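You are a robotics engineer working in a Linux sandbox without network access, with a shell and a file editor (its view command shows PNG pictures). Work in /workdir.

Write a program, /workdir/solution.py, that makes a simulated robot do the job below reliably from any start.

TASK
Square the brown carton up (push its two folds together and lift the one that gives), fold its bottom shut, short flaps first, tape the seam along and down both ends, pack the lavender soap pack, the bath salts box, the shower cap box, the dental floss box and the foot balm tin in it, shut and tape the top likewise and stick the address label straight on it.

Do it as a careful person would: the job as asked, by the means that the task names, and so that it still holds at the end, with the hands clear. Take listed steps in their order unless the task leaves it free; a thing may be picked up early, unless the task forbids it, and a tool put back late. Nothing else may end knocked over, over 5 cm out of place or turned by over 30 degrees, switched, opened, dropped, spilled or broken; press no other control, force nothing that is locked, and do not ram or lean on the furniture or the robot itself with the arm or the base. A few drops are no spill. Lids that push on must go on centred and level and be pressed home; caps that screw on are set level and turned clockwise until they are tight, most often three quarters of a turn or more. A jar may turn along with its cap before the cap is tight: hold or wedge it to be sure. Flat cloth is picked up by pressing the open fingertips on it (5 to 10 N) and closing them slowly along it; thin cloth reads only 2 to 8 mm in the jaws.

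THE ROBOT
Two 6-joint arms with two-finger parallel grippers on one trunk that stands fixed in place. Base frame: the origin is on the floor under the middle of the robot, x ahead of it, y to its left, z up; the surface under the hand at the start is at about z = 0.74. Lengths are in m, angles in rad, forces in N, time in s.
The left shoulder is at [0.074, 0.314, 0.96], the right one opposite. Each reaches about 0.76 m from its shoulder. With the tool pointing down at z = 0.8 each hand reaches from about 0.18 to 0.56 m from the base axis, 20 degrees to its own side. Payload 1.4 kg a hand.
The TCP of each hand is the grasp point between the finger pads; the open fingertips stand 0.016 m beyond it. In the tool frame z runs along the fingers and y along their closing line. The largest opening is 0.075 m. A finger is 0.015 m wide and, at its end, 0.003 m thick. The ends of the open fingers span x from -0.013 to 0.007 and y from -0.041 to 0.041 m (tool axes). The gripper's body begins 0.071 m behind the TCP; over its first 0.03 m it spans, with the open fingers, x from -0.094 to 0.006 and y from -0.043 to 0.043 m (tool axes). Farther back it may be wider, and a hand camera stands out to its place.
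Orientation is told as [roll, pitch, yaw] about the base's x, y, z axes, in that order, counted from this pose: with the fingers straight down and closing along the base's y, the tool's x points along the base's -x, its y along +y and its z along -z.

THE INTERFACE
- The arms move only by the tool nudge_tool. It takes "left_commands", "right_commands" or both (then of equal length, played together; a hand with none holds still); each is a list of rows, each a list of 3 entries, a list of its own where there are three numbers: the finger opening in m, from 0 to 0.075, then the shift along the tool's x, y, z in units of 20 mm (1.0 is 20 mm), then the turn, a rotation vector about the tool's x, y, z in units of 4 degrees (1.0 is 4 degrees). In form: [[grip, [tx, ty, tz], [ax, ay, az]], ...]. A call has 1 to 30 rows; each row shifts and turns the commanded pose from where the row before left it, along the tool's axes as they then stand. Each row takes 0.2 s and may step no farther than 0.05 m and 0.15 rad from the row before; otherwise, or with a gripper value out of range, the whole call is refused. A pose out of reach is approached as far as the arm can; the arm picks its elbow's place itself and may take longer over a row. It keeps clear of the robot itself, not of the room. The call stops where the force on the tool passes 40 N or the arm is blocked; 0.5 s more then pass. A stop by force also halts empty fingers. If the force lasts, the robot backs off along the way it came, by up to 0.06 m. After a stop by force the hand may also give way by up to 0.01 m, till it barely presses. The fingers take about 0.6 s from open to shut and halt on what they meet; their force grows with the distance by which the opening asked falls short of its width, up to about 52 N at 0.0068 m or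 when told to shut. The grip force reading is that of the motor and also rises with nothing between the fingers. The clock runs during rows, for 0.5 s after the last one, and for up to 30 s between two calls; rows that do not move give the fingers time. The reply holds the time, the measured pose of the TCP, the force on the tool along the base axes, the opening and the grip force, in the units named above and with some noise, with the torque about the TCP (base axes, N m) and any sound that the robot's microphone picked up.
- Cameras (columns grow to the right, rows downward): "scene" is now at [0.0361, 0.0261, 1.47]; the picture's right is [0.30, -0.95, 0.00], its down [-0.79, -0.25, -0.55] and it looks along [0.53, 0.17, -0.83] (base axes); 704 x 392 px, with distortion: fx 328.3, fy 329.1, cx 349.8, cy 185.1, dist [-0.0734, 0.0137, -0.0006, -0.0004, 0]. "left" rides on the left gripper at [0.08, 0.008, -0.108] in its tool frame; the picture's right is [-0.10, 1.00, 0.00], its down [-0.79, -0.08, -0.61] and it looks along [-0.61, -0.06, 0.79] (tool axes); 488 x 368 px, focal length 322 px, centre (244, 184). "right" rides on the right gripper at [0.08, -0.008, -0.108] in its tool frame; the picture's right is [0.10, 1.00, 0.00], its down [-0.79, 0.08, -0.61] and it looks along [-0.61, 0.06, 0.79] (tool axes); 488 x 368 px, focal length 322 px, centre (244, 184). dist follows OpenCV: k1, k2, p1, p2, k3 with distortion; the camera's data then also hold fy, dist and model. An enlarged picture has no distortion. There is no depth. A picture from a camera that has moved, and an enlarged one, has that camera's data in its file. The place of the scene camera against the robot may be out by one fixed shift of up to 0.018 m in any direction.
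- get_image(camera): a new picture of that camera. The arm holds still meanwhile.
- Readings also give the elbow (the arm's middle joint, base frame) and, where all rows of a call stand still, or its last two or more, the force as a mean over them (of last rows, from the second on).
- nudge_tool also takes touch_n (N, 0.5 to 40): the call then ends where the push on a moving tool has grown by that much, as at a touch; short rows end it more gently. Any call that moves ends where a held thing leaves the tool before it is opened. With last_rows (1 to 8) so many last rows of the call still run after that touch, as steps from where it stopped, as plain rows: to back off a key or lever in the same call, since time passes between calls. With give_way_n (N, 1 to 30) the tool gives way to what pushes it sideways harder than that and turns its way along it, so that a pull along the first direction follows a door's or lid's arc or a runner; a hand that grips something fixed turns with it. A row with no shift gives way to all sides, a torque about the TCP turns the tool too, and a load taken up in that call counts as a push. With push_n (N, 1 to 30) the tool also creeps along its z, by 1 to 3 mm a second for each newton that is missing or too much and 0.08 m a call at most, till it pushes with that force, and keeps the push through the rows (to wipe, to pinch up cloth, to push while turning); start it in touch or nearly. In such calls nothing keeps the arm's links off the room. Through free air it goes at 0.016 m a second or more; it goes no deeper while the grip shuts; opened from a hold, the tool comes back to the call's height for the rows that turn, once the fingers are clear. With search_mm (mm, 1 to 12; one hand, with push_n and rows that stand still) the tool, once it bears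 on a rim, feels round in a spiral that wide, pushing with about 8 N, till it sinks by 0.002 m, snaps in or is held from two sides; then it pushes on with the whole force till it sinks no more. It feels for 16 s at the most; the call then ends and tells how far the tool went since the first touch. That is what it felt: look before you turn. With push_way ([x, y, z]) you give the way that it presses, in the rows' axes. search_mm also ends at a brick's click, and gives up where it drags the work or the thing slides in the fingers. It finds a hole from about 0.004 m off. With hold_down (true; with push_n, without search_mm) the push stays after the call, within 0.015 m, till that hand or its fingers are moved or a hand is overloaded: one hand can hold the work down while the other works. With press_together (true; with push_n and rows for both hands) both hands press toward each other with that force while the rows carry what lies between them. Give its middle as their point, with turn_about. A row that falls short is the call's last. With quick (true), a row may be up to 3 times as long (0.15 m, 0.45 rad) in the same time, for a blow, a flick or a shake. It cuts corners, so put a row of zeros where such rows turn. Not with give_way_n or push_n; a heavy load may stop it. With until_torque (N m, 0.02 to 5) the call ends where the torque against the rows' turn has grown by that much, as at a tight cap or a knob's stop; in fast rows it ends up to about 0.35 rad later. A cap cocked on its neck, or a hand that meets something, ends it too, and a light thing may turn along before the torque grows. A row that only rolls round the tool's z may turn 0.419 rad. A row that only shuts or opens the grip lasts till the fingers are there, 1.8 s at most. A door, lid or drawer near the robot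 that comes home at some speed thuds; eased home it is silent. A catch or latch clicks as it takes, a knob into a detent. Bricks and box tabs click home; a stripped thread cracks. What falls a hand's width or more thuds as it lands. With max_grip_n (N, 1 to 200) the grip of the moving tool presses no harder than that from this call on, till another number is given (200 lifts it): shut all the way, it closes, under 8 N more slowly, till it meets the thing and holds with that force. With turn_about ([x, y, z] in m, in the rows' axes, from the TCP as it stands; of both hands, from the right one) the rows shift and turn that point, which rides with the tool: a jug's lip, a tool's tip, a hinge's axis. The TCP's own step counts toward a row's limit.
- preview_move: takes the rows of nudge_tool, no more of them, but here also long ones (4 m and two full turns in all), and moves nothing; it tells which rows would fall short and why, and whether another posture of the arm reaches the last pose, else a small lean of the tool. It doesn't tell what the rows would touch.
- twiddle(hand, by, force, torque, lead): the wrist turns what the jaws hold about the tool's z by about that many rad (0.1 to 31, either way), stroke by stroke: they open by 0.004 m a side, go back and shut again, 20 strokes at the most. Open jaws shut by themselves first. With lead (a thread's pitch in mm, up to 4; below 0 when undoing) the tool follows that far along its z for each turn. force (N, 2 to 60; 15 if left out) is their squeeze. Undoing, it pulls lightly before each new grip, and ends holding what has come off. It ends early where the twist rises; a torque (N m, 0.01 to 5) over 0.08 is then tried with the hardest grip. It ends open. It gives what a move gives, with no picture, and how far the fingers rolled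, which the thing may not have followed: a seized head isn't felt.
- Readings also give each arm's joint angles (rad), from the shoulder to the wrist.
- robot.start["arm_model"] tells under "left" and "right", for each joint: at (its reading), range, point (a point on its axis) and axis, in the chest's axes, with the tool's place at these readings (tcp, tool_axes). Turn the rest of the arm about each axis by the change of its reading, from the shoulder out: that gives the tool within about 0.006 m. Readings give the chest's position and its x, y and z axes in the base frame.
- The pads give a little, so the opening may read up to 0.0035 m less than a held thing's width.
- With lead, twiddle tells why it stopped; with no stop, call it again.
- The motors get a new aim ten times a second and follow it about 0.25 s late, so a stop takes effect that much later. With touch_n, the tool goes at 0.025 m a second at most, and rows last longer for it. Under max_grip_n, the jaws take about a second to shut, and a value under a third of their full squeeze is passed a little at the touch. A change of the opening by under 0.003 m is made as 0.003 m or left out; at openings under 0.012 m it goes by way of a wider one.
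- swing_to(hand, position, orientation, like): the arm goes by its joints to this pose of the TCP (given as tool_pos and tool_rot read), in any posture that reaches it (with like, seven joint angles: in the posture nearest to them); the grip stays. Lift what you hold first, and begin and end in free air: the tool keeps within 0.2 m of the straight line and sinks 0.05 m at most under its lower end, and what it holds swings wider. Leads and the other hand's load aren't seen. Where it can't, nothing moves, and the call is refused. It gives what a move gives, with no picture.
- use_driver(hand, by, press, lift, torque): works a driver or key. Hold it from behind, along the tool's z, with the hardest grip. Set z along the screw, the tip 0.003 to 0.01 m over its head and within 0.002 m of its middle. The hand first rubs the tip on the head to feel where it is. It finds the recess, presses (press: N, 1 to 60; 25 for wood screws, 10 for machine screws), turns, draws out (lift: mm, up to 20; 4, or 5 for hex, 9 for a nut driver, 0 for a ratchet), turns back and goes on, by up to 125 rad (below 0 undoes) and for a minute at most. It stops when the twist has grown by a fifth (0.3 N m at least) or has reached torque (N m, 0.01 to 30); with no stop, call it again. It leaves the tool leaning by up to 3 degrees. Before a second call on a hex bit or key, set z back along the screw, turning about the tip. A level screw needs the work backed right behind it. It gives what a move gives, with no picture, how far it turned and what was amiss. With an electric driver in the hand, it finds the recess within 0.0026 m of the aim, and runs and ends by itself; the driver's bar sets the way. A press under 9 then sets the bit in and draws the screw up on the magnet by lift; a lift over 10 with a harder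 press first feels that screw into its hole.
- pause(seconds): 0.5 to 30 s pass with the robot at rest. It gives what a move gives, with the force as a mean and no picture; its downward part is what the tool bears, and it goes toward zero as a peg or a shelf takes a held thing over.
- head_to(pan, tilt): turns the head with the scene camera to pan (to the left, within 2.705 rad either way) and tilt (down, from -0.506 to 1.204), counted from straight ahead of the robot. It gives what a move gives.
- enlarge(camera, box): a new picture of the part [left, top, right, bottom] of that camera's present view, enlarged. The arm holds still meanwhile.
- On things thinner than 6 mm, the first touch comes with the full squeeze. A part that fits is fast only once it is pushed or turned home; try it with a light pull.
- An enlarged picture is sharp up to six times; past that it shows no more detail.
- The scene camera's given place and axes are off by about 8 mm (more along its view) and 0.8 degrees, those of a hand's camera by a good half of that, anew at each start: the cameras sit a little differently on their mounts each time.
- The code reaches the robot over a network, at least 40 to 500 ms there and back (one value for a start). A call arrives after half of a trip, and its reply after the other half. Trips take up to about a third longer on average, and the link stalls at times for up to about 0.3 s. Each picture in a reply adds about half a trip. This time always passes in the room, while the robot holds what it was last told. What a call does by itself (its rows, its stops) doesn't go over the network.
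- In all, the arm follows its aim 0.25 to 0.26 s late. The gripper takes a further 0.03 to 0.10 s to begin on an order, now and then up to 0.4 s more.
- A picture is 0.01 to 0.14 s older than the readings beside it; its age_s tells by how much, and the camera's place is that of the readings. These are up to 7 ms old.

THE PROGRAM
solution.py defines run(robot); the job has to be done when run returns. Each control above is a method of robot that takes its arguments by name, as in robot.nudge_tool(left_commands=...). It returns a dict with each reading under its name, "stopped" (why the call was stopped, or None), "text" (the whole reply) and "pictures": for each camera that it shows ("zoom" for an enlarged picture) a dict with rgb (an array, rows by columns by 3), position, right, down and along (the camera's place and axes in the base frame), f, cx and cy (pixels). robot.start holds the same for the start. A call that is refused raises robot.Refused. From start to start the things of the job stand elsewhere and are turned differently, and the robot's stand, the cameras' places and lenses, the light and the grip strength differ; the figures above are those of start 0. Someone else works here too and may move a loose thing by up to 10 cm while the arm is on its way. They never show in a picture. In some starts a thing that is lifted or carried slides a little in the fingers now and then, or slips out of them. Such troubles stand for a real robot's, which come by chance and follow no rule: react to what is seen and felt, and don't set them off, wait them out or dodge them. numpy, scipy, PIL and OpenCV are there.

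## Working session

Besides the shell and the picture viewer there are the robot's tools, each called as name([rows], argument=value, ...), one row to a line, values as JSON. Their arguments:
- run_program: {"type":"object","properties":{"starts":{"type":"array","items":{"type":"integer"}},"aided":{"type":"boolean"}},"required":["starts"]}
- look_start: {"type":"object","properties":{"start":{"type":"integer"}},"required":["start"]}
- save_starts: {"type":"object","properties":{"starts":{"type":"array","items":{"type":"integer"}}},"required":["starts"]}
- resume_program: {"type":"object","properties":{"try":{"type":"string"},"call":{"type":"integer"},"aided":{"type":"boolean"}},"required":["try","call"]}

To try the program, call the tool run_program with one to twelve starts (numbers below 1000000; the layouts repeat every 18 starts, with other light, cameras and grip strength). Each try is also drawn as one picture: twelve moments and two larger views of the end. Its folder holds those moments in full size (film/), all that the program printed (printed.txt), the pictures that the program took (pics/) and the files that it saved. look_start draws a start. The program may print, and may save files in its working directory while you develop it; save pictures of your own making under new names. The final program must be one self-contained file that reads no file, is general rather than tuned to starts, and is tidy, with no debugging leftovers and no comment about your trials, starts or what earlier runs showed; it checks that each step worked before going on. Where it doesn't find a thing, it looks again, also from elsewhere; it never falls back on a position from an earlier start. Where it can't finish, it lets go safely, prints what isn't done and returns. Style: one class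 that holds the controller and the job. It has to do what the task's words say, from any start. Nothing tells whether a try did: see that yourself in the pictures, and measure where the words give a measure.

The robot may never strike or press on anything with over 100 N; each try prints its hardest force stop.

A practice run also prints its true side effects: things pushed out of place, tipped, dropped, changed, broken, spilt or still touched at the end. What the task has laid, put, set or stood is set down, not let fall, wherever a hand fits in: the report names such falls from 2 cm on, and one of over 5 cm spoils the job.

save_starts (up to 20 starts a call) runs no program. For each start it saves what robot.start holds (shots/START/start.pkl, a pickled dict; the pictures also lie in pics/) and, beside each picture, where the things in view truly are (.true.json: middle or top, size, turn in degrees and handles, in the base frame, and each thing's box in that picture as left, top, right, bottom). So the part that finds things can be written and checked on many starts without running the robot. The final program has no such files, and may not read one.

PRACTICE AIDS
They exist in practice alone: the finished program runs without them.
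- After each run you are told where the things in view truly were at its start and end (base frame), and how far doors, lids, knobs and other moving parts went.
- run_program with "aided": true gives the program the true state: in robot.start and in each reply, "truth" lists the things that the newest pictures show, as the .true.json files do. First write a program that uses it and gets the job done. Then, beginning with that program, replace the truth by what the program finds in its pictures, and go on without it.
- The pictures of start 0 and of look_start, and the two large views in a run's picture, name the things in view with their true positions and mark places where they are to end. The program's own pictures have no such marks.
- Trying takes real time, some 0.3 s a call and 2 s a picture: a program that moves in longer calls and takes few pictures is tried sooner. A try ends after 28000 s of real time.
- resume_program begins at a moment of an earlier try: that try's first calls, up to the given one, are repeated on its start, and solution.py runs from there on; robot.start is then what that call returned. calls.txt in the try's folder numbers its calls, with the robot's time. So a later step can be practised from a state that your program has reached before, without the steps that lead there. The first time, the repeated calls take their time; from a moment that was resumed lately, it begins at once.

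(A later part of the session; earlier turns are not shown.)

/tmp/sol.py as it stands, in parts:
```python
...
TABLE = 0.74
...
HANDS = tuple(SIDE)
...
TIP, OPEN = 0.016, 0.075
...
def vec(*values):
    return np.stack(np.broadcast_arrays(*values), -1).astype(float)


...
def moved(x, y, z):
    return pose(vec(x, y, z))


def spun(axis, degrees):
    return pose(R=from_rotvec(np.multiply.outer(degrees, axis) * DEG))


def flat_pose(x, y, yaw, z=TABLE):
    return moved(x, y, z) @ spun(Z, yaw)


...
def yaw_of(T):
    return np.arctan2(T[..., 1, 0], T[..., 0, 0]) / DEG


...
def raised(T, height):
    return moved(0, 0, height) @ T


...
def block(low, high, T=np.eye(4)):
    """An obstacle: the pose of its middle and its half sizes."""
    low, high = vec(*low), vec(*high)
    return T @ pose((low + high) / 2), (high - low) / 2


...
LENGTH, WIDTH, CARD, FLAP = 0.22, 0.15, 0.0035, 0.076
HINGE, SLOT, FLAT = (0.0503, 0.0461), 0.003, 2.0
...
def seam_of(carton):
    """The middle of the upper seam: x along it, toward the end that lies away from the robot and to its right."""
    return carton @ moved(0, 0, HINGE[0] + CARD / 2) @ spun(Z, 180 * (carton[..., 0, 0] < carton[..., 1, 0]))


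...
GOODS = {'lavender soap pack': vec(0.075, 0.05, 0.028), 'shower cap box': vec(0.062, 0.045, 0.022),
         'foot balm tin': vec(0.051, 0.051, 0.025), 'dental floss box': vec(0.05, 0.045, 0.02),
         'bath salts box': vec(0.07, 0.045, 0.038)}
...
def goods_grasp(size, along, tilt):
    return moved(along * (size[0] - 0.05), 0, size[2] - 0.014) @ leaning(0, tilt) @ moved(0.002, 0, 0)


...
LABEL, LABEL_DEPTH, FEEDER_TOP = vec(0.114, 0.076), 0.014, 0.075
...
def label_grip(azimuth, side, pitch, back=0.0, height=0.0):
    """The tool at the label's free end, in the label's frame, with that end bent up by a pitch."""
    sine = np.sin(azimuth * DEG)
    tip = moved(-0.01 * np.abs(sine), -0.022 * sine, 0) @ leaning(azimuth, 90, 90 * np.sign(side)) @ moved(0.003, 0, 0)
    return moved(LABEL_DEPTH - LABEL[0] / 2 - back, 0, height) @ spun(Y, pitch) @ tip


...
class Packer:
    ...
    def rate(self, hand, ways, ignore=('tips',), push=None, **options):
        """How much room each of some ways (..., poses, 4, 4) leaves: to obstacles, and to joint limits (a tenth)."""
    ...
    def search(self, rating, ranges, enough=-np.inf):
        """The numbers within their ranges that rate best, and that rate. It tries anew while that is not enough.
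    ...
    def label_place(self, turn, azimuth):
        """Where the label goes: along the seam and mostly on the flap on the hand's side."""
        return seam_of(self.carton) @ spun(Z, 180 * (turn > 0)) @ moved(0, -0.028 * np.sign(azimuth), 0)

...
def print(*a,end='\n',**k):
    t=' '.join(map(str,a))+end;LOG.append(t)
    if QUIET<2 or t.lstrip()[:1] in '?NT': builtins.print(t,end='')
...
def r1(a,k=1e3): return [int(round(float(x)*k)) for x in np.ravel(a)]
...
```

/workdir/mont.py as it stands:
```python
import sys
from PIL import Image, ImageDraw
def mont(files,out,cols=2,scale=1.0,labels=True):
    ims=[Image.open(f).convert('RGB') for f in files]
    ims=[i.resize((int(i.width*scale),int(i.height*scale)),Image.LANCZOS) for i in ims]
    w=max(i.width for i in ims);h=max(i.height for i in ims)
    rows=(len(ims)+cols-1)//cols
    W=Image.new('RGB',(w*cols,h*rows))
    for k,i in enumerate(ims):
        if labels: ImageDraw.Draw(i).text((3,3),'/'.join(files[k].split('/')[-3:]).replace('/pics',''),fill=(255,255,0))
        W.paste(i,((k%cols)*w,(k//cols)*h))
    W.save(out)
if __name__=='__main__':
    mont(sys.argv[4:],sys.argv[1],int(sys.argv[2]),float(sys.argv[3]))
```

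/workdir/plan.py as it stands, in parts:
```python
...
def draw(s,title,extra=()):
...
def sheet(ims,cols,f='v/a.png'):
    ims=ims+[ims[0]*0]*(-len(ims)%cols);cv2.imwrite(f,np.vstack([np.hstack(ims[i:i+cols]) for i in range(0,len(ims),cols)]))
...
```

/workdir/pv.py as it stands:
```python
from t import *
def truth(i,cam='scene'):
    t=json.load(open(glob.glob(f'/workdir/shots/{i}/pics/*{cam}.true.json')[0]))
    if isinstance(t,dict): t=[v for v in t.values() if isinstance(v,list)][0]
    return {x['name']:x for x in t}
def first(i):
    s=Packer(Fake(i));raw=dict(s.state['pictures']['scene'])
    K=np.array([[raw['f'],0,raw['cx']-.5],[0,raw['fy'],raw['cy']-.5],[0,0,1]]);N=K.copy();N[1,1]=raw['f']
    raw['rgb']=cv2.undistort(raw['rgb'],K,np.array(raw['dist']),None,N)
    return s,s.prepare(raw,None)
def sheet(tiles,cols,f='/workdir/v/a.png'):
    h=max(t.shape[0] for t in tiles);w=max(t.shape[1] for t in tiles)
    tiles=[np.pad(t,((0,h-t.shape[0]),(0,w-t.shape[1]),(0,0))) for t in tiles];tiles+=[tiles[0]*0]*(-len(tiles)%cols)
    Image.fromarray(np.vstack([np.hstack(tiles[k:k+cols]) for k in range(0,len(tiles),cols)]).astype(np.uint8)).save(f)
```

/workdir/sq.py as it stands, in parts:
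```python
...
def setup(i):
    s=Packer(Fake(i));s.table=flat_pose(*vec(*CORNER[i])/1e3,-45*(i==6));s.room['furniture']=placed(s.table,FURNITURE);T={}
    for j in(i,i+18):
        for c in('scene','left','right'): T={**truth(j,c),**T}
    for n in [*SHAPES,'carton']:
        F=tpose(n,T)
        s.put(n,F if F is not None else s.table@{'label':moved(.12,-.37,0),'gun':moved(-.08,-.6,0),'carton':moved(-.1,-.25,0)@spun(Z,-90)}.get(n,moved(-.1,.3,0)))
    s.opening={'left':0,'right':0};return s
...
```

run_program(starts=[0], aided=true)

```text
start 0: the program ran to its end; ended at 395 s after 173 calls; force stops 0; side effects: none; picture: runs/091_start0/film.png
truly, at the start (base frame, m): lavender soap pack middle [0.359, 0.228, 0.754], turned 113.0 degrees; brown carton inside top [0.49, 0.038, 0.818], turned -108.0 degrees; bath salts box middle [0.518, 0.205, 0.759], turned 156.0 degrees; shower cap box middle [0.473, 0.339, 0.751], turned -20.0 degrees; dental floss box middle [0.552, 0.435, 0.75], turned 173.0 degrees; foot balm tin middle [0.433, 0.469, 0.752], turned 113.0 degrees; brown carton back bottom flap middle [0.401, -0.091, 0.751], turned to 0.0 degrees (shut 90.0, open 0.0); brown carton front bottom flap middle [0.447, 0.051, 0.742], turned to 0.0 degrees (shut 90.0, open 0.0); brown carton back wall middle [0.486, -0.119, 0.751], turned to 178.0 degrees (shut 90.0, open 0.0); brown carton left bottom flap middle [0.462, 0.084, 0.748], turned to 0.0 degrees (shut 90.0, open 0.0); brown carton left wall middle [0.543, 0.057, 0.748], turned to 2.0 degrees (shut 90.0, open 0.0); brown carton back top flap middle [0.57, -0.146, 0.751], turned to 0.0 degrees (shut 90.0, open 0.0); wall lamp plug middle [0.598, 0.612, 1.122], turned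 -90.0 degrees; brown carton front top flap middle [0.616, -0.004, 0.742], turned to 0.0 degrees (shut 90.0, open 0.0); blue tape gun middle [0.476, -0.358, 0.769], turned 10.0 degrees; brown carton left top flap middle [0.624, 0.031, 0.748], turned to 0.0 degrees (shut 90.0, open 0.0)
truly, at the end (base frame, m): brown carton middle [0.431, -0.143, 0.866], turned -38.0 degrees; lavender soap pack middle [0.359, 0.228, 0.754], turned 113.0 degrees; brown carton inside top [0.478, -0.082, 0.911], turned -38.0 degrees; bath salts box middle [0.518, 0.205, 0.759], turned 156.0 degrees; shower cap box middle [0.473, 0.339, 0.751], turned -20.0 degrees; dental floss box middle [0.552, 0.435, 0.75], turned 173.0 degrees; foot balm tin middle [0.433, 0.469, 0.752], turned 113.0 degrees; address label middle [0.709, -0.209, 0.815], turned -85.0 degrees; blue tape gun middle [0.487, -0.451, 0.769], turned -117.0 degrees; brown carton front bottom flap middle [0.447, -0.123, 0.946], turned to 40.9 degrees (shut 90.0, open 0.0); wall lamp plug middle [0.598, 0.612, 1.122], turned -90.0 degrees; brown carton front top flap middle [0.432, -0.142, 0.778], turned to 1.0 degrees (shut 90.0, open 0.0); brown carton right bottom flap middle [0.54, -0.128, 0.914], turned to 89.4 degrees (shut 90.0, open 0.0); brown carton left bottom flap middle [0.422, -0.04, 0.912], turned to 91.2 degrees (shut 90.0, open 0.0); brown carton left wall middle [0.393, -0.015, 0.866], turned to 87.6 degrees (shut 90.0, open 0.0)
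truly, parts that move: brown carton back bottom flap turns from 90 (shut) to 0 (open) degrees: 0 at the start, -75.2 to 73.1 on the way, 37.5 at the end; brown carton front bottom flap turns from 90 (shut) to 0 (open) degrees: 0 at the start, -12.6 to 74.1 on the way, 40.9 at the end; brown carton back wall turns from 90 (shut) to 0 (open) degrees: 178 at the start, 45 to 178 on the way, 92.4 at the end; brown carton left bottom flap turns from 90 (shut) to 0 (open) degrees: 0 at the start, -0.1 to 151.5 on the way, 91.2 at the end; brown carton left wall turns from 90 (shut) to 0 (open) degrees: 2 at the start, 2 to 135 on the way, 87.6 at the end; brown carton back top flap turns from 90 (shut) to 0 (open) degrees: 0 at the start, -0.5 to 1.1 on the way, 0.1 at the end; brown carton front top flap turns from 90 (shut) to 0 (open) degrees: 0 at the start, -0.4 to 5.4 on the way, 1 at the end; brown carton left top flap turns from 90 (shut) to 0 (open) degrees: 0 at the start, 0 to 0 on the way, -0 at the end
? step 6 the arm was stopped: stopped in row 6 (right hand): the held thing left the tool; the commanded pose is now the measured one tape:1884 take:1761 move:700 follow:693
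?still gun [-3, 19, 0] 0.039385634519457355
? step 6 the gun has been moved tape:1884 take:1752
```

```bash
cd /workdir && cat lg.sh; W=260 ./lg.sh 091 | tail -30; tail -22 runs/091_start0/calls.txt | cut -c1-220; ls runs/091_start0 runs/091_start0/pics | tail -20
```

```text
#!/bin/bash
# lg.sh RUN [from-step [to-step]] : log
f=$(ls -d /workdir/runs/$1* | head -1)/log.txt; sed -n "/^# ${2:-1} /,/^# ${3:-99} /p" $f | sed 's/0, 0, 0, 0\]/]/; s/ front \[.*//; s/, /,/g; s/  */ /g' | grep -v '^$' | cut -c1-${W:-200}
# 5 folding the back flap of the bottom t=273 cpu=15
!here [-0.083 -0.304 70. 60. ] [-2]
!there [ 0.465 -0.02 76.828 0.085 0.768 70. 74.334] [4]
!drag [78,78,77,78] left 0 [2,465,-28,465,-19] [1,14,-17]
flap l[1,-46,88]F[0,0,0]w2.5 r[-397,214,137]F[0,0,4]w23.6 BBF=-33.5 C[529,-5,867]y94t90 FBF=40.7 
!survey [466,-20,866] [76,88] [42,93,-35,93,] [97]
seen l[375,315,133]F[0,0,-1]w23.6 r[-440,111,138]F[0,0,5]w23.6 BBF=-33.5 C[549,-38,866]y77t90 
!here [ 0.085 0.393 70. 73.174] [2]
!there [ 0.465 -0.009 109.553 -0.085 -0.631 70. 76.248] [4]
flap l[375,316,133]F[0,0,-1]w23.6 r[-81,103,89]F[3,-1,-1]w2.8 BBF=-34.7 C[546,-38,866]y76t90 FBF=40.9 
flap l[375,316,133]F[0,0,-1]w23.6 r[-82,30,60]F[0,1,7]w2.8 BBF=73 C[549,-37,866]y77t90 FBF=40.9 
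!survey [467,-20,866] [76,88] [41,93,39,93,] [99]
seen l[373,318,133]F[0,0,-1]w23.6 r[-440,111,134]F[0,0,2]w23.6 C[549,-38,866]y76t90 
# 6 taping the bottom t=331 cpu=24
!here [ 91.444 89.194 -0.007 89.161 38. 37.507 -0.061 0.039 0.035 0. 80.41 0. 147.646] [-204]
!there [ 0.476 -0.092 138.1 92.955 81.586 0.025 81.328 32.366 27.612 -0.045 46.209 -0.077 0.05 -68.295 45.837 169.109] [5]
!drag [57,-314,67,73] right 2 [80,467,-59,471,-90] [1,59,-115]
~ [0,2,-4,2,1,-2]flap l[373,318,133]F[0,0,-1]w23.6 r[-76,46,86]F[0,0,0]w2.8 BBF=38.8 C[549,-38,866]y76t90 FBF=40.9 
!survey [472,-87,866] [-38,87] [40,93,37,93,] [95]
seen l[-489,258,133]F[0,0,-1]w23.6 r[34,-397,134]F[0,0,1]w23.6 C[431,-143,866]y-38t90 FBF=40.9 
!here [ 93.483 68.567 0.049 73.834 34.913 31.903 -0.063 43.534 -0.077 0.048 -64.592 49.378 128.554] [10]
~ [0,1,-3,1,0,1]found gun r [479,-476,-118] [-11,-7,0] 33
? step 6 the arm was stopped: stopped in row 6 (right hand): the held thing left the tool; the commanded pose is now the measured one tape:1884 take:1761 move:700 follow:693
!cmdgap [534,10,191] let_go 2108
!survey [472,-87,866] [-38,87] [40,92,36,91,] [96]
seen l[-489,260,134]F[0,0,1]w45.6 r[32,-399,134]F[0,0,0]w22.0 C[431,-143,866]y-38t90 FBF=40.9 
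!here [ 87.072 87.464 0.02 90. 29.225 32.825 -0.072 46.744 -0.025 0.05 -57.091 51.992 107.613] [9]
?still gun [-3,19,0] 0.039385634519457355
found gun s [477,-456,-116] [-10,-5,1] 13
? step 6 the gun has been moved tape:1884 take:1752
152 356.6 s nudge_tool
153 358.1 s nudge_tool
154 362.5 s nudge_tool
155 362.6 s enlarge
156 368.6 s nudge_tool
157 368.7 s get_image
158 370.9 s nudge_tool
159 372.1 s nudge_tool
160 374.0 s nudge_tool
161 374.1 s enlarge
162 375.5 s nudge_tool
163 377.1 s nudge_tool
164 378.6 s nudge_tool
165 379.6 s nudge_tool
166 381.2 s nudge_tool
167 384.9 s nudge_tool
168 385.0 s enlarge
169 390.7 s nudge_tool
170 390.9 s get_image
171 394.6 s nudge_tool
172 394.8 s enlarge
173 395.0 s enlarge
155_zoom.json
155_zoom.png
166_zoom.json
166_zoom.png
178_zoom.json
178_zoom.png
189_zoom.json
189_zoom.png
192_right.json
192_right.png
196_zoom.json
196_zoom.png
203_zoom.json
203_zoom.png
206_right.json
206_right.png
208_zoom.json
208_zoom.png
209_zoom.json
209_zoom.png
```

```bash
cd /workdir && python3 mont.py v/a.png 3 0.7 runs/091_start0/pics/{192_right,196_zoom,206_right,208_zoom}.png
```

```text
(no output)
```

View /workdir/v/a.png

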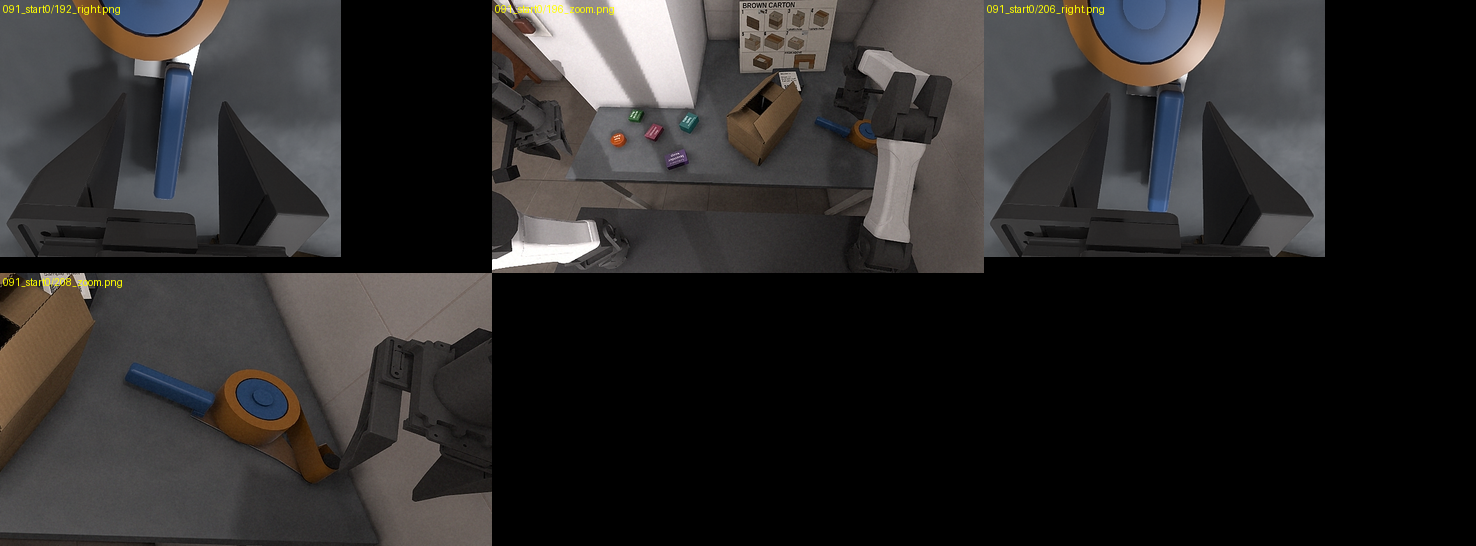

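```bash
cd /workdir && cat plan.py | head -60; cat sq.py | sed -n 25,60p; cat ed.py; cat ov.py
```

```text
from sq import *
def draw(s,title,extra=()):
    im=np.full((330,480,3),255,np.uint8)
    def px(p): return np.stack([(0.65-p[...,1])*330,(0.95-p[...,0])*330],-1).astype(np.int32)
    def blk(bs,c,fill=True):
        for T,h in bs:
            hull=cv2.convexHull(px(apply(T,CORNERS*h)))
            cv2.fillConvexPoly(im,hull,c) if fill else cv2.polylines(im,[hull],True,c)
    blk([block((TABLE_FRONT,TABLE_RIGHT,0),(.7,TABLE_LEFT,0),s.table)],(225,225,225))
    blk(s.room['furniture'][::3],(120,120,120));blk(s.room['robot'][:1],(0,0,0),False)
    for n in SHAPES:
        if n in s.room: blk(s.room[n],{'gun':(255,0,0),'label':(0,0,255)}.get(n,(0,160,0)))
    P=s.panels();blk(P,(60,130,190),False);blk(P[6:7],(0,200,255))
    for bs in extra: blk(bs,(200,0,200),False)
    for y in(.3,-.3): cv2.circle(im,tuple(int(v) for v in px(vec(.06,y,0))),4,(0,0,0),-1)
    cv2.putText(im,title,(5,15),0,.5,(0,0,0));return im
def sheet(ims,cols,f='v/a.png'):
    ims=ims+[ims[0]*0]*(-len(ims)%cols);cv2.imwrite(f,np.vstack([np.hstack(ims[i:i+cols]) for i in range(0,len(ims),cols)]))
if __name__=='__main__':
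    ims=[]
    for i in range(18):
        s=setup(i);h=place(s.under_hinge());ims.append(draw(s,f'{i} hinge {r1(h[:2])} yaw {yaw_of(s.carton):.0f}'))
    sheet([cv2.resize(m,None,fx=.8,fy=.8,interpolation=cv2.INTER_AREA) for m in ims],4)
        R,L=poses['right'],poses['left'];right=inverse('right',R[:,2:])[0];away=moved(0,0,-.05)
        return np.array([s.rate('right',tool(.05,.009,vec(0,.045)),opening=.05,other=False),
            s.rate('right',R,(),opening=0,other=False,more=flaps[:2]+flaps[3:]),
            s.rate('left',L[:,2:],(),opening=0,other=right,more=shared[1:]),
            s.rate('left',L[:,2:3]@away,(),opening=.045,more=[(T[:,:1],h) for T,h in shared[1:]],other=right[:,:1]),
            np.minimum(inverse('left',L[:,-1]@away)[1],inverse('right',R[:,-1]@away)[1])/10,
            s.free_space(carton_points(carton,values[5]))-.01, s.on_table(carton_points(carton[:,-1:],90.)).min((-1,-2))-.005])
    y=s.carton[1,3]
    return parts,[(-.085,-.02),(-1,1),(-30,30),(max(20,57+s.flaps[0,BACK]),60),(.045,.09),(-1,1),(-25,25),(.3,.5),(y-.12,y+.12),(-150,-40),(40,80),(35,60),(-70,20),(-110,0),(0,20),(.32,.52),(-.2,.1),(-30,60)]
def setup(i):
    s=Packer(Fake(i));s.table=flat_pose(*vec(*CORNER[i])/1e3,-45*(i==6));s.room['furniture']=placed(s.table,FURNITURE);T={}
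    for j in(i,i+18):
        for c in('scene','left','right'): T={**truth(j,c),**T}
    for n in [*SHAPES,'carton']:
        F=tpose(n,T)
        s.put(n,F if F is not None else s.table@{'label':moved(.12,-.37,0),'gun':moved(-.08,-.6,0),'carton':moved(-.1,-.25,0)@spun(Z,-90)}.get(n,moved(-.1,.3,0)))
    s.opening={'left':0,'right':0};return s
if __name__=='__main__':
    rng=np.random.default_rng(0)
    for i in map(int,sys.argv[1:]):
        s=setup(i);h=place(s.under_hinge());roll=np.clip(57-(h[0]-.35)*170,30,60);s.flaps[0,BACK]=-.55*(roll-9)
        parts,ranges=problem(s);rating=lambda *c:parts(*c).min(0)
        t=time.time();a=s.search(rating,ranges)[1];t1=time.time();R=[cma(rating,ranges,rng,70,32) for _ in range(5)];c,r=max(R,key=lambda v:v[1])
        print(i,*r1(h[:2]),round(yaw_of(s.carton)),'cem',*r1([a]),f'{t1-t:.0f}s cma',*r1([x[1] for x in R]),f'{time.time()-t1:.0f}s |',*r1(c,1)[1:4],*r1(c[[0,4]]),'|',*r1(c,1)[5:7],'|',*r1(c[7:9]),*r1(c[9:15],1),'|',*r1(c[15:17]),round(c[17]),'|',*r1(parts(*c[:,None,None])),flush=True)
def sub(f,a,b,n=1):
    f='/workdir/src/'+f;s=open(f).read();assert s.count(a)>=1,(f,a);open(f,'w').write(s.replace(a,b) if n==0 else s.replace(a,b,n))
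def cut(f,a,b,new):
    f='/workdir/src/'+f;s=open(f).read();i=s.index(a);j=s.index(b,i) if b else len(s);open(f,'w').write(s[:i]+new+s[j:])
from pv import *
def state(run,tag):
    d=glob.glob(f'/workdir/runs/{run}*')[0];s=Packer.__new__(Packer);s.__dict__.update(pickle.load(open(f'{d}/{tag}.pkl','rb')));s.dir=d;s.random=np.random.default_rng(0);s.state={};return s
def pic(s,name):
    raw=load(glob.glob(f'{s.dir}/pics/{name}*.png')[0]);hand='left' if 'left' in name else 'right' if 'right' in name else None
    for h in HANDS:
        T=camera_pose(raw)@inv(s.mounts[h]) if h==hand else s.command[h]
        s.state[h+'_tool_pos']=place(T);s.state[h+'_tool_rot']=Rotation.from_matrix(T[:3,:3]@DOWN).as_euler('xyz');s.state.setdefault(h+'_grip_width',.06)
    return s.prepare(raw,hand)
def over(p,blocks=(),points=(),k=1,c=(255,0,0),im=None):
    im=cv2.resize((p['rgb']*(.6+.4*p['clear'][...,None])).astype(np.uint8),None,fx=k,fy=k) if im is None else im
    px=lambda P:((project(p,P)+.5)*k).astype(np.int32)
    for T,h in blocks: cv2.polylines(im,[cv2.convexHull(px(apply(T,CORNERS*h)))],True,c,1)
    for q in px(np.reshape(points,(-1,3))): cv2.circle(im,tuple(map(int,q)),2,c,-1)
    return im
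```

```bash
cd /workdir && cat > m3.py <<'E'
from plan import *
ims=[]
for i in range(18):
    s=setup(i);out=[]
    for name,size in GOODS.items():
        thing=s.things[name];turns,opening=(-180,180) if name=='foot balm tin' else (-1,1),min(size[1]+.024,OPEN)
        def grasps(turn,along,tilt): return spun(Z,turn if name=='foot balm tin' else 180*(turn>0))@goods_grasp(size,along,tilt)
        r=[]
        for tilt in (-20,0,15,30,42):
            t=np.linspace(*turns,37)[:,None]
            r.append(s.rate('left',raised(thing@grasps(t,0*t,tilt+0*t),vec(0,.04,.08)),('table',name),opening=opening,other=False).max())
        out.append(name[:4]+str(r1(r)).replace(' ','') if min(r[2:4])<.012 else '')
    print(i,*out)
    ims.append(draw(s,str(i)))
sheet([cv2.resize(m,None,fx=.7,fy=.7,interpolation=cv2.INTER_AREA) for m in ims],5)
E
python3 m3.py
```

```text
0    dent[-62,-66,-47,-7,3] bath[-83,-15,-10,20,19]
1  show[9,-7,-16,-4,6] foot[16,-1,-18,27,26]  
2 lave[-36,-40,-5,21,21] show[10,12,6,10,-8]  dent[-26,-46,-47,-45,-39] 
3   foot[6,-14,-33,15,21]  
4  show[-71,-40,4,10,1]  dent[-6,9,9,11,13] bath[-26,-34,1,32,21]
5  show[-13,-48,-52,-35,-32]  dent[6,-16,-34,-9,8] bath[-71,-58,-36,18,41]
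6  show[-94,-100,-102,-96,-94]  dent[-51,-84,-91,-63,-44] bath[-37,-34,-34,-36,-41]
7  show[1,-4,-17,2,14]  dent[-53,-28,-2,35,21] 
8   foot[8,-21,-39,8,20]  
9 lave[23,2,-23,-31,-39] show[23,-14,-21,-2,-7]  dent[-6,-35,-54,-26,-11] 
10  show[-2,-26,-33,-15,-43]  dent[-48,-44,3,20,-10] bath[28,54,26,5,-6]
11  show[-14,-36,-42,-32,-21]  dent[26,-20,-3,-10,-28] bath[-52,-27,11,40,20]
12  show[14,1,-25,8,41]   bath[-73,-69,-18,27,22]
13  show[9,18,5,24,17]  dent[7,40,18,-3,-14] bath[-63,-36,-20,16,18]
14  show[-21,-29,-13,9,3]  dent[-60,-9,-5,25,16] 
15  show[-9,-30,-41,-24,-11]  dent[-57,-57,-60,-53,-58] 
16   foot[44,32,1,47,42] dent[-106,-52,-3,10,6] 
17 lave[15,32,11,-11,-23] show[-8,-5,-28,-4,0]  dent[22,26,-1,-21,-19] 
```

View /workdir/v/a.png

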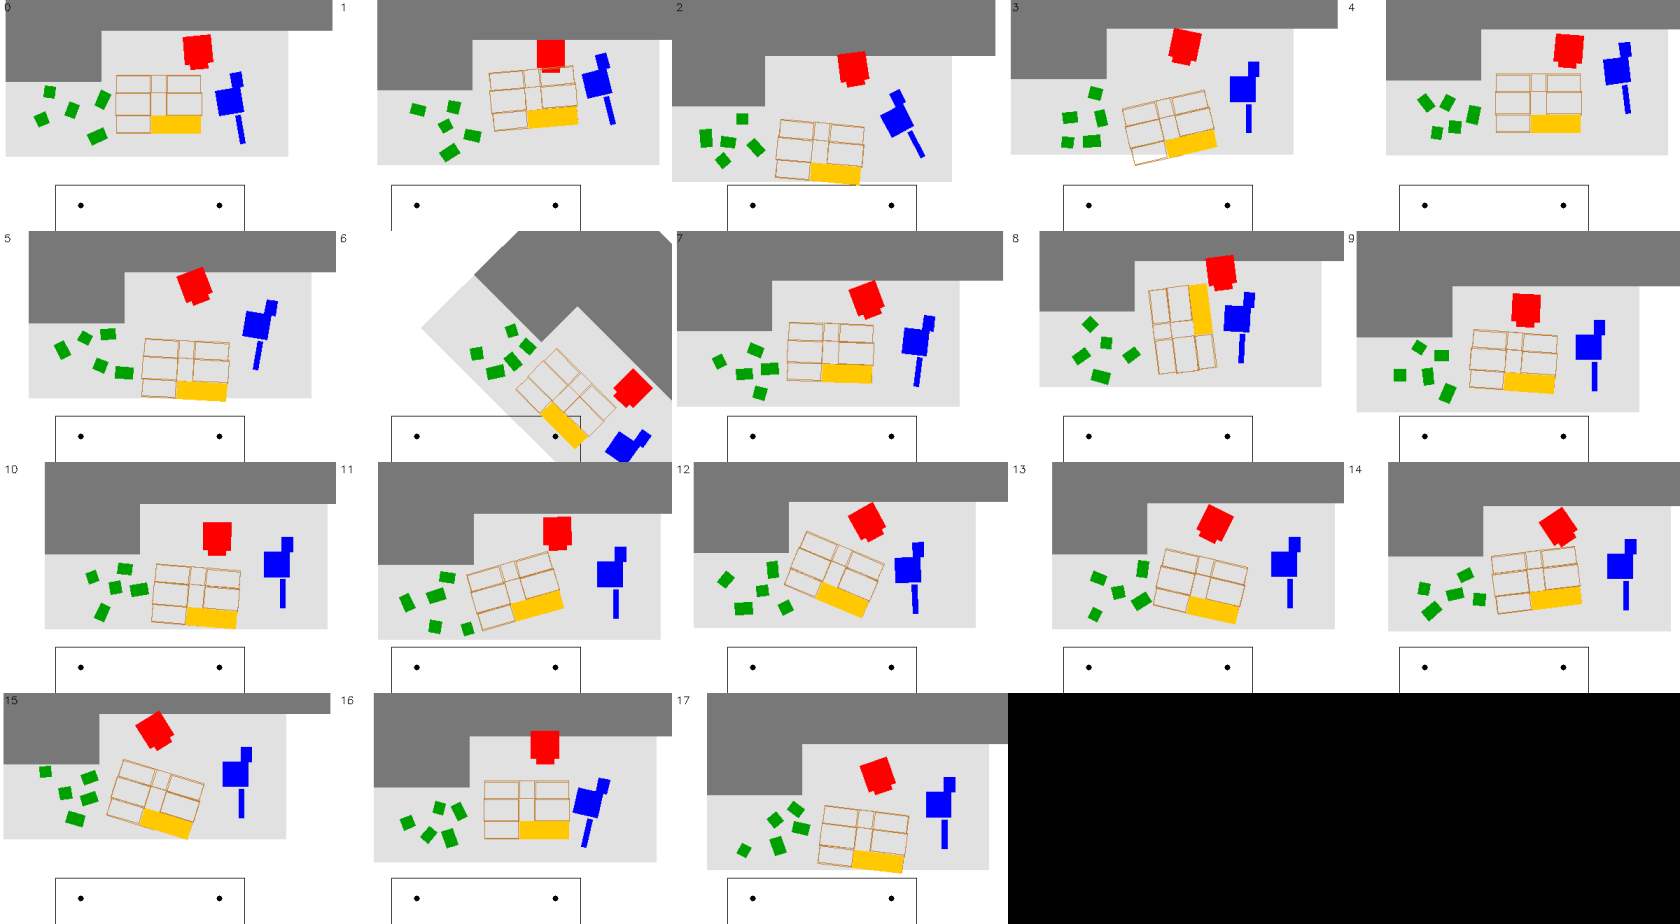

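```bash
cd /workdir && grep -n -B3 -A1 "press_on 166" /tmp/dry/{3,9,11,2}.txt | cut -c1-200 | head -20;  for i in 3 9; do sed -n '/^# 16/,$p' /tmp/dry/$i.txt | grep -v '^$' | cut -c1-170; done; sed -n 2044,2049p solution.py
```

```text
/tmp/dry/3.txt-39-!cmdgap [232, 138, -10] travel 845
/tmp/dry/3.txt-40-!hold [ -0.05  -0.02  -8.2   12.42 104.45] [14]
/tmp/dry/3.txt-41-!cmdgap [101, 186, -10] travel 845
/tmp/dry/3.txt:42:!cmdgap [87, 188, -10] press_on 1666
/tmp/dry/3.txt:43:!cmdgap [62, 200, -10] press_on 1667
/tmp/dry/3.txt-44-!upright [13] 2 [ -0.08  -0.52 -31.68   0.45  -0.05 -44.45]
# 16 taping the top t=0 cpu=66
!here [91.266 63.856  0.044 61.79  27.049 35.531 -0.073 31.724 -0.074  0.045 26.684 25.158 64.815] [-36]
!there [  0.474  -0.091 -41.011  92.366  98.557   0.044  90.     34.023  36.068  -0.06   19.468  -0.076   0.05  -67.717  47.009 122.299] [10]
!drag [50, 75, -71, 69] left 2 [77, 456, -50, 471, -87] [0, 63, 39]
!here [ 91.568  85.722   0.033  85.879  37.765  35.818  -0.042  34.25   -0.004   0.045 -53.291  55.     79.877] [10]
~ [1, -1, -1, -7, -1, -2]~ [-1, 0, 0, -2, -6, 1]
# 17 laying the label on t=0 cpu=76
!label [41, -1, 22, 21, -1] [-2]
!cmdgap [340, 12, 27] stick_label 2052
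!cmdgap [336, 10, 11] stick_label 2052
!cmdgap [338, 10, 0] stick_label 2052
!cmdgap [338, 10, 0] stick_label 2053
!cmdgap [316, 10, 3] stick_label 2054
!cmdgap [302, 10, 33] stick_label 2055
# 18 pressing the label t=0 cpu=77
!dab [-4, -1] [15]
# 19 putting the tape gun back t=0 cpu=77
!carry [-0.062 20.062] [18]
~ [1, -1, -1, -5, -1, 1]The carton is packed, taped and labelled.
# 16 taping the top t=0 cpu=64
!here [  92.07    90.838    0.004   90.      38.      37.761   -0.056    0.       0.008    0.     143.704    0.    -114.973] [-201]
!there [  0.433  -0.207 -53.745  98.175  75.609   0.046  84.886  35.828  33.394  -0.068  29.408  -0.069   0.05  -53.722  53.17  110.24 ] [7]
!drag [70, 74, 61, 77] right 2 [7, 375, -125, 435, -207] [-1, 13, 45]
!here [  87.348   84.041    0.044   79.503   29.807   33.122   -0.068   42.118   -0.068    0.05   -59.854   42.008 -172.415] [7]
~ [1, -2, -1, -7, -3, 0]!cmdgap [77, 198, 5] roll 1862
~ [-1, 0, -2, 3, 6, -1]
# 17 laying the label on t=0 cpu=75
!label [-39, 0, 20, 16, 1] [-1]
? step 17 the right hand cannot reach that far stick_label:2048 travel:831
!cmdgap [322, 10, 168] let_go 2108
!label [-39, 1, 19, 15, 0] [-1]
? step 17 the right hand cannot reach that far stick_label:2048 travel:831
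        else:
            raise Trouble('the fingers catch the feeder')
        self.follow('right', label @ label_grip(azimuth, side, picking, vec(0.003, 0.008, 0.015, 0.02, 0.025, 0.03),
                                                vec(0.006, 0.015, 0.03, 0.05, 0.08, 0.12)))
        self.travel('right', spot @ label_grip(azimuth, side, laying, -0.03, 0.11))
        self.rep('over', .12, C=spot)
```

```bash
cd /workdir && sed -n 1,12p sq.py | cut -c1-200 && cat > m4.py <<'E'
from plan import *
for i in [0,1,2,3,4,5,7,8,9,10,11,12,13,14,15,16,17]:
    s=setup(i)
    for n in [*GOODS,'gun']: del s.room[n]
    F=s.things['label'];label=raised(F,FEEDER_TOP);out=[]
    for c in((.47,-.09,-41),(.435,-.207,-54),(.45,-.15,-62)):
        s.carton=flat_pose(*c,TABLE+HINGE[0]+CARD/2);box=[block((-.114,-.079,-.1),(.114,.079,0),seam_of(s.carton))]
        for hand in HANDS:
            def parts(azimuth,side,picking,laying,turn):
                grip=label@label_grip(azimuth,side,picking,0,.0002*picking)
                way=s.label_place(turn,azimuth)@label_grip(azimuth,side,laying,vec(-.04,0),vec(.1,.01))
                o=dict(other=False)
                return np.array([s.rate(hand,grip@moved(0,0,vec(0,-.02,-.045)),('label',),opening=.026,more=box,**o),s.rate(hand,grip,opening=.026,**o)+.004,s.rate(hand,way,opening=.008,more=box,**o)+.004])
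            ch,r=s.search(lambda *c:np.minimum(parts(*c).min(0),.012),[(-80,80),(-1,1),(3,30),(15,50),(-1,1)])
            out.append(hand[0]+str(r1(parts(*ch[:,None,None]))+[round(ch[0])]).replace(' ',''))
    print(i,r1(F[:2,3]),round(yaw_of(F)),*out)
E
python3 m4.py
```

```text
import os;os.environ['OMP_NUM_THREADS']='1'
from s10 import *
def cma(rating,ranges,rng,gens=120,lam=48,x0=None,sigma=.25):
    low,high=np.array(ranges,float).T;n=len(low)
    if x0 is None:
        t=rng.random((384,n));x0=t[np.concatenate([rating(*(low+p*(high-low)).T[...,None]) for p in (t[:192],t[192:])]).argmax()]
    m=x0.copy();mu=lam//2;w=np.log(mu+.5)-np.log(np.arange(1,mu+1));w/=w.sum();me=1/(w@w)
    cs=(me+2)/(n+me+5);cm=min(.5,3*(me-2+1/me)/((n+2)**2+me));C=np.eye(n);ps=np.zeros(n);best=(None,-9)
    for g in range(gens):
        e,B=np.linalg.eigh(C);A=B*np.sqrt(e)@B.T;z=rng.normal(size=(lam,n));x=m+sigma*z@A;xc=np.clip(x,0,1)
        r=rating(*(low+xc*(high-low)).T[...,None])
        if r.max()>best[1]: best=(low+xc[r.argmax()]*(high-low),r.max())
0 [709, -209] 5 l[-23,-19,7,-52] r[31,29,17,46] l[7,11,7,-55] r[5,32,5,-8] l[-7,-3,8,-36] r[12,28,21,59]
1 [692, -280] 0 l[-43,-39,-29,-59] r[34,29,17,46] l[-43,-39,-4,-59] r[16,28,14,54] l[-47,-43,-45,-48] r[28,29,19,52]
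2 [635, -138] 8 l[-26,25,21,-16] r[7,27,3,40] l[15,22,13,-35] r[27,27,4,-41] l[-13,18,3,-43] r[-16,22,-16,56]
3 [731, -111] -12 l[17,31,29,-12] r[3,27,3,40] l[56,34,15,-28] r[21,35,22,8] l[19,23,21,3] r[20,35,17,2]
4 [714, -321] -5 l[-79,-75,-5,-55] r[37,29,17,46] l[-79,-75,5,-55] r[29,29,19,49] l[-80,-76,-79,-53] r[23,35,29,20]
5 [694, -202] 21 l[-25,-18,-3,-54] r[32,31,20,36] l[9,13,9,-48] r[5,27,4,-41] l[-17,6,-10,-45] r[13,31,19,39]
7 [635, -202] 21 l[-25,-20,22,-38] r[13,20,20,36] l[-18,7,-16,-55] r[5,27,-6,37] l[-27,-23,-13,-38] r[3,18,11,47]
8 [753, -276] 7 l[-80,-76,-32,-63] r[22,29,17,46] l[-80,-76,-47,-63] r[17,30,31,40] l[-84,-80,-74,-52] r[36,35,29,20]
9 [591, -138] -2 l[-34,30,-22,-59] r[-22,15,-22,70] l[14,27,13,-35] r[23,27,4,-40] l[-23,34,-4,-34] r[-26,14,27,-18]
10 [603, -290] -1 l[-16,-11,-15,-38] r[26,29,17,46] l[-28,-22,24,-38] r[20,27,-6,37] l[-25,-17,-10,-39] r[15,29,25,52]
11 [625, -309] 1 l[-36,-32,-33,-33] r[17,29,17,46] l[-31,-27,0,-54] r[5,20,9,55] l[-36,-32,-36,-45] r[13,26,19,52]
12 [671, -206] 29 l[-32,-28,4,-52] r[18,27,27,22] l[-13,2,-11,-55] r[-6,16,15,40] l[-30,-4,3,-43] r[16,29,17,34]
13 [665, -236] -27 l[-19,-15,16,-20] r[12,27,3,39] l[12,25,15,-42] r[18,34,19,-5] l[2,11,2,-19] r[-1,28,-7,-20]
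14 [651, -292] 34 l[-58,-54,-58,-49] r[12,21,34,0] l[-46,-42,-45,-60] r[12,34,24,14] l[-56,-52,-54,-50] r[25,34,13,9]
15 [768, -33] 31 l[12,17,21,-43] r[15,23,21,40] l[34,30,14,-48] r[45,34,29,-33] l[14,20,13,-32] r[20,35,29,20]
16 [700, -255] 0 l[-35,-31,-34,-56] r[38,29,17,46] l[-35,-31,-13,-57] r[8,29,8,59] l[-40,-36,-23,-34] r[14,29,17,57]
17 [574, -249] 19 l[-8,-3,8,-17] r[20,30,31,13] l[-34,30,-19,-59] r[-4,27,-6,37] l[-28,-23,-13,-38] r[1,13,4,41]
```

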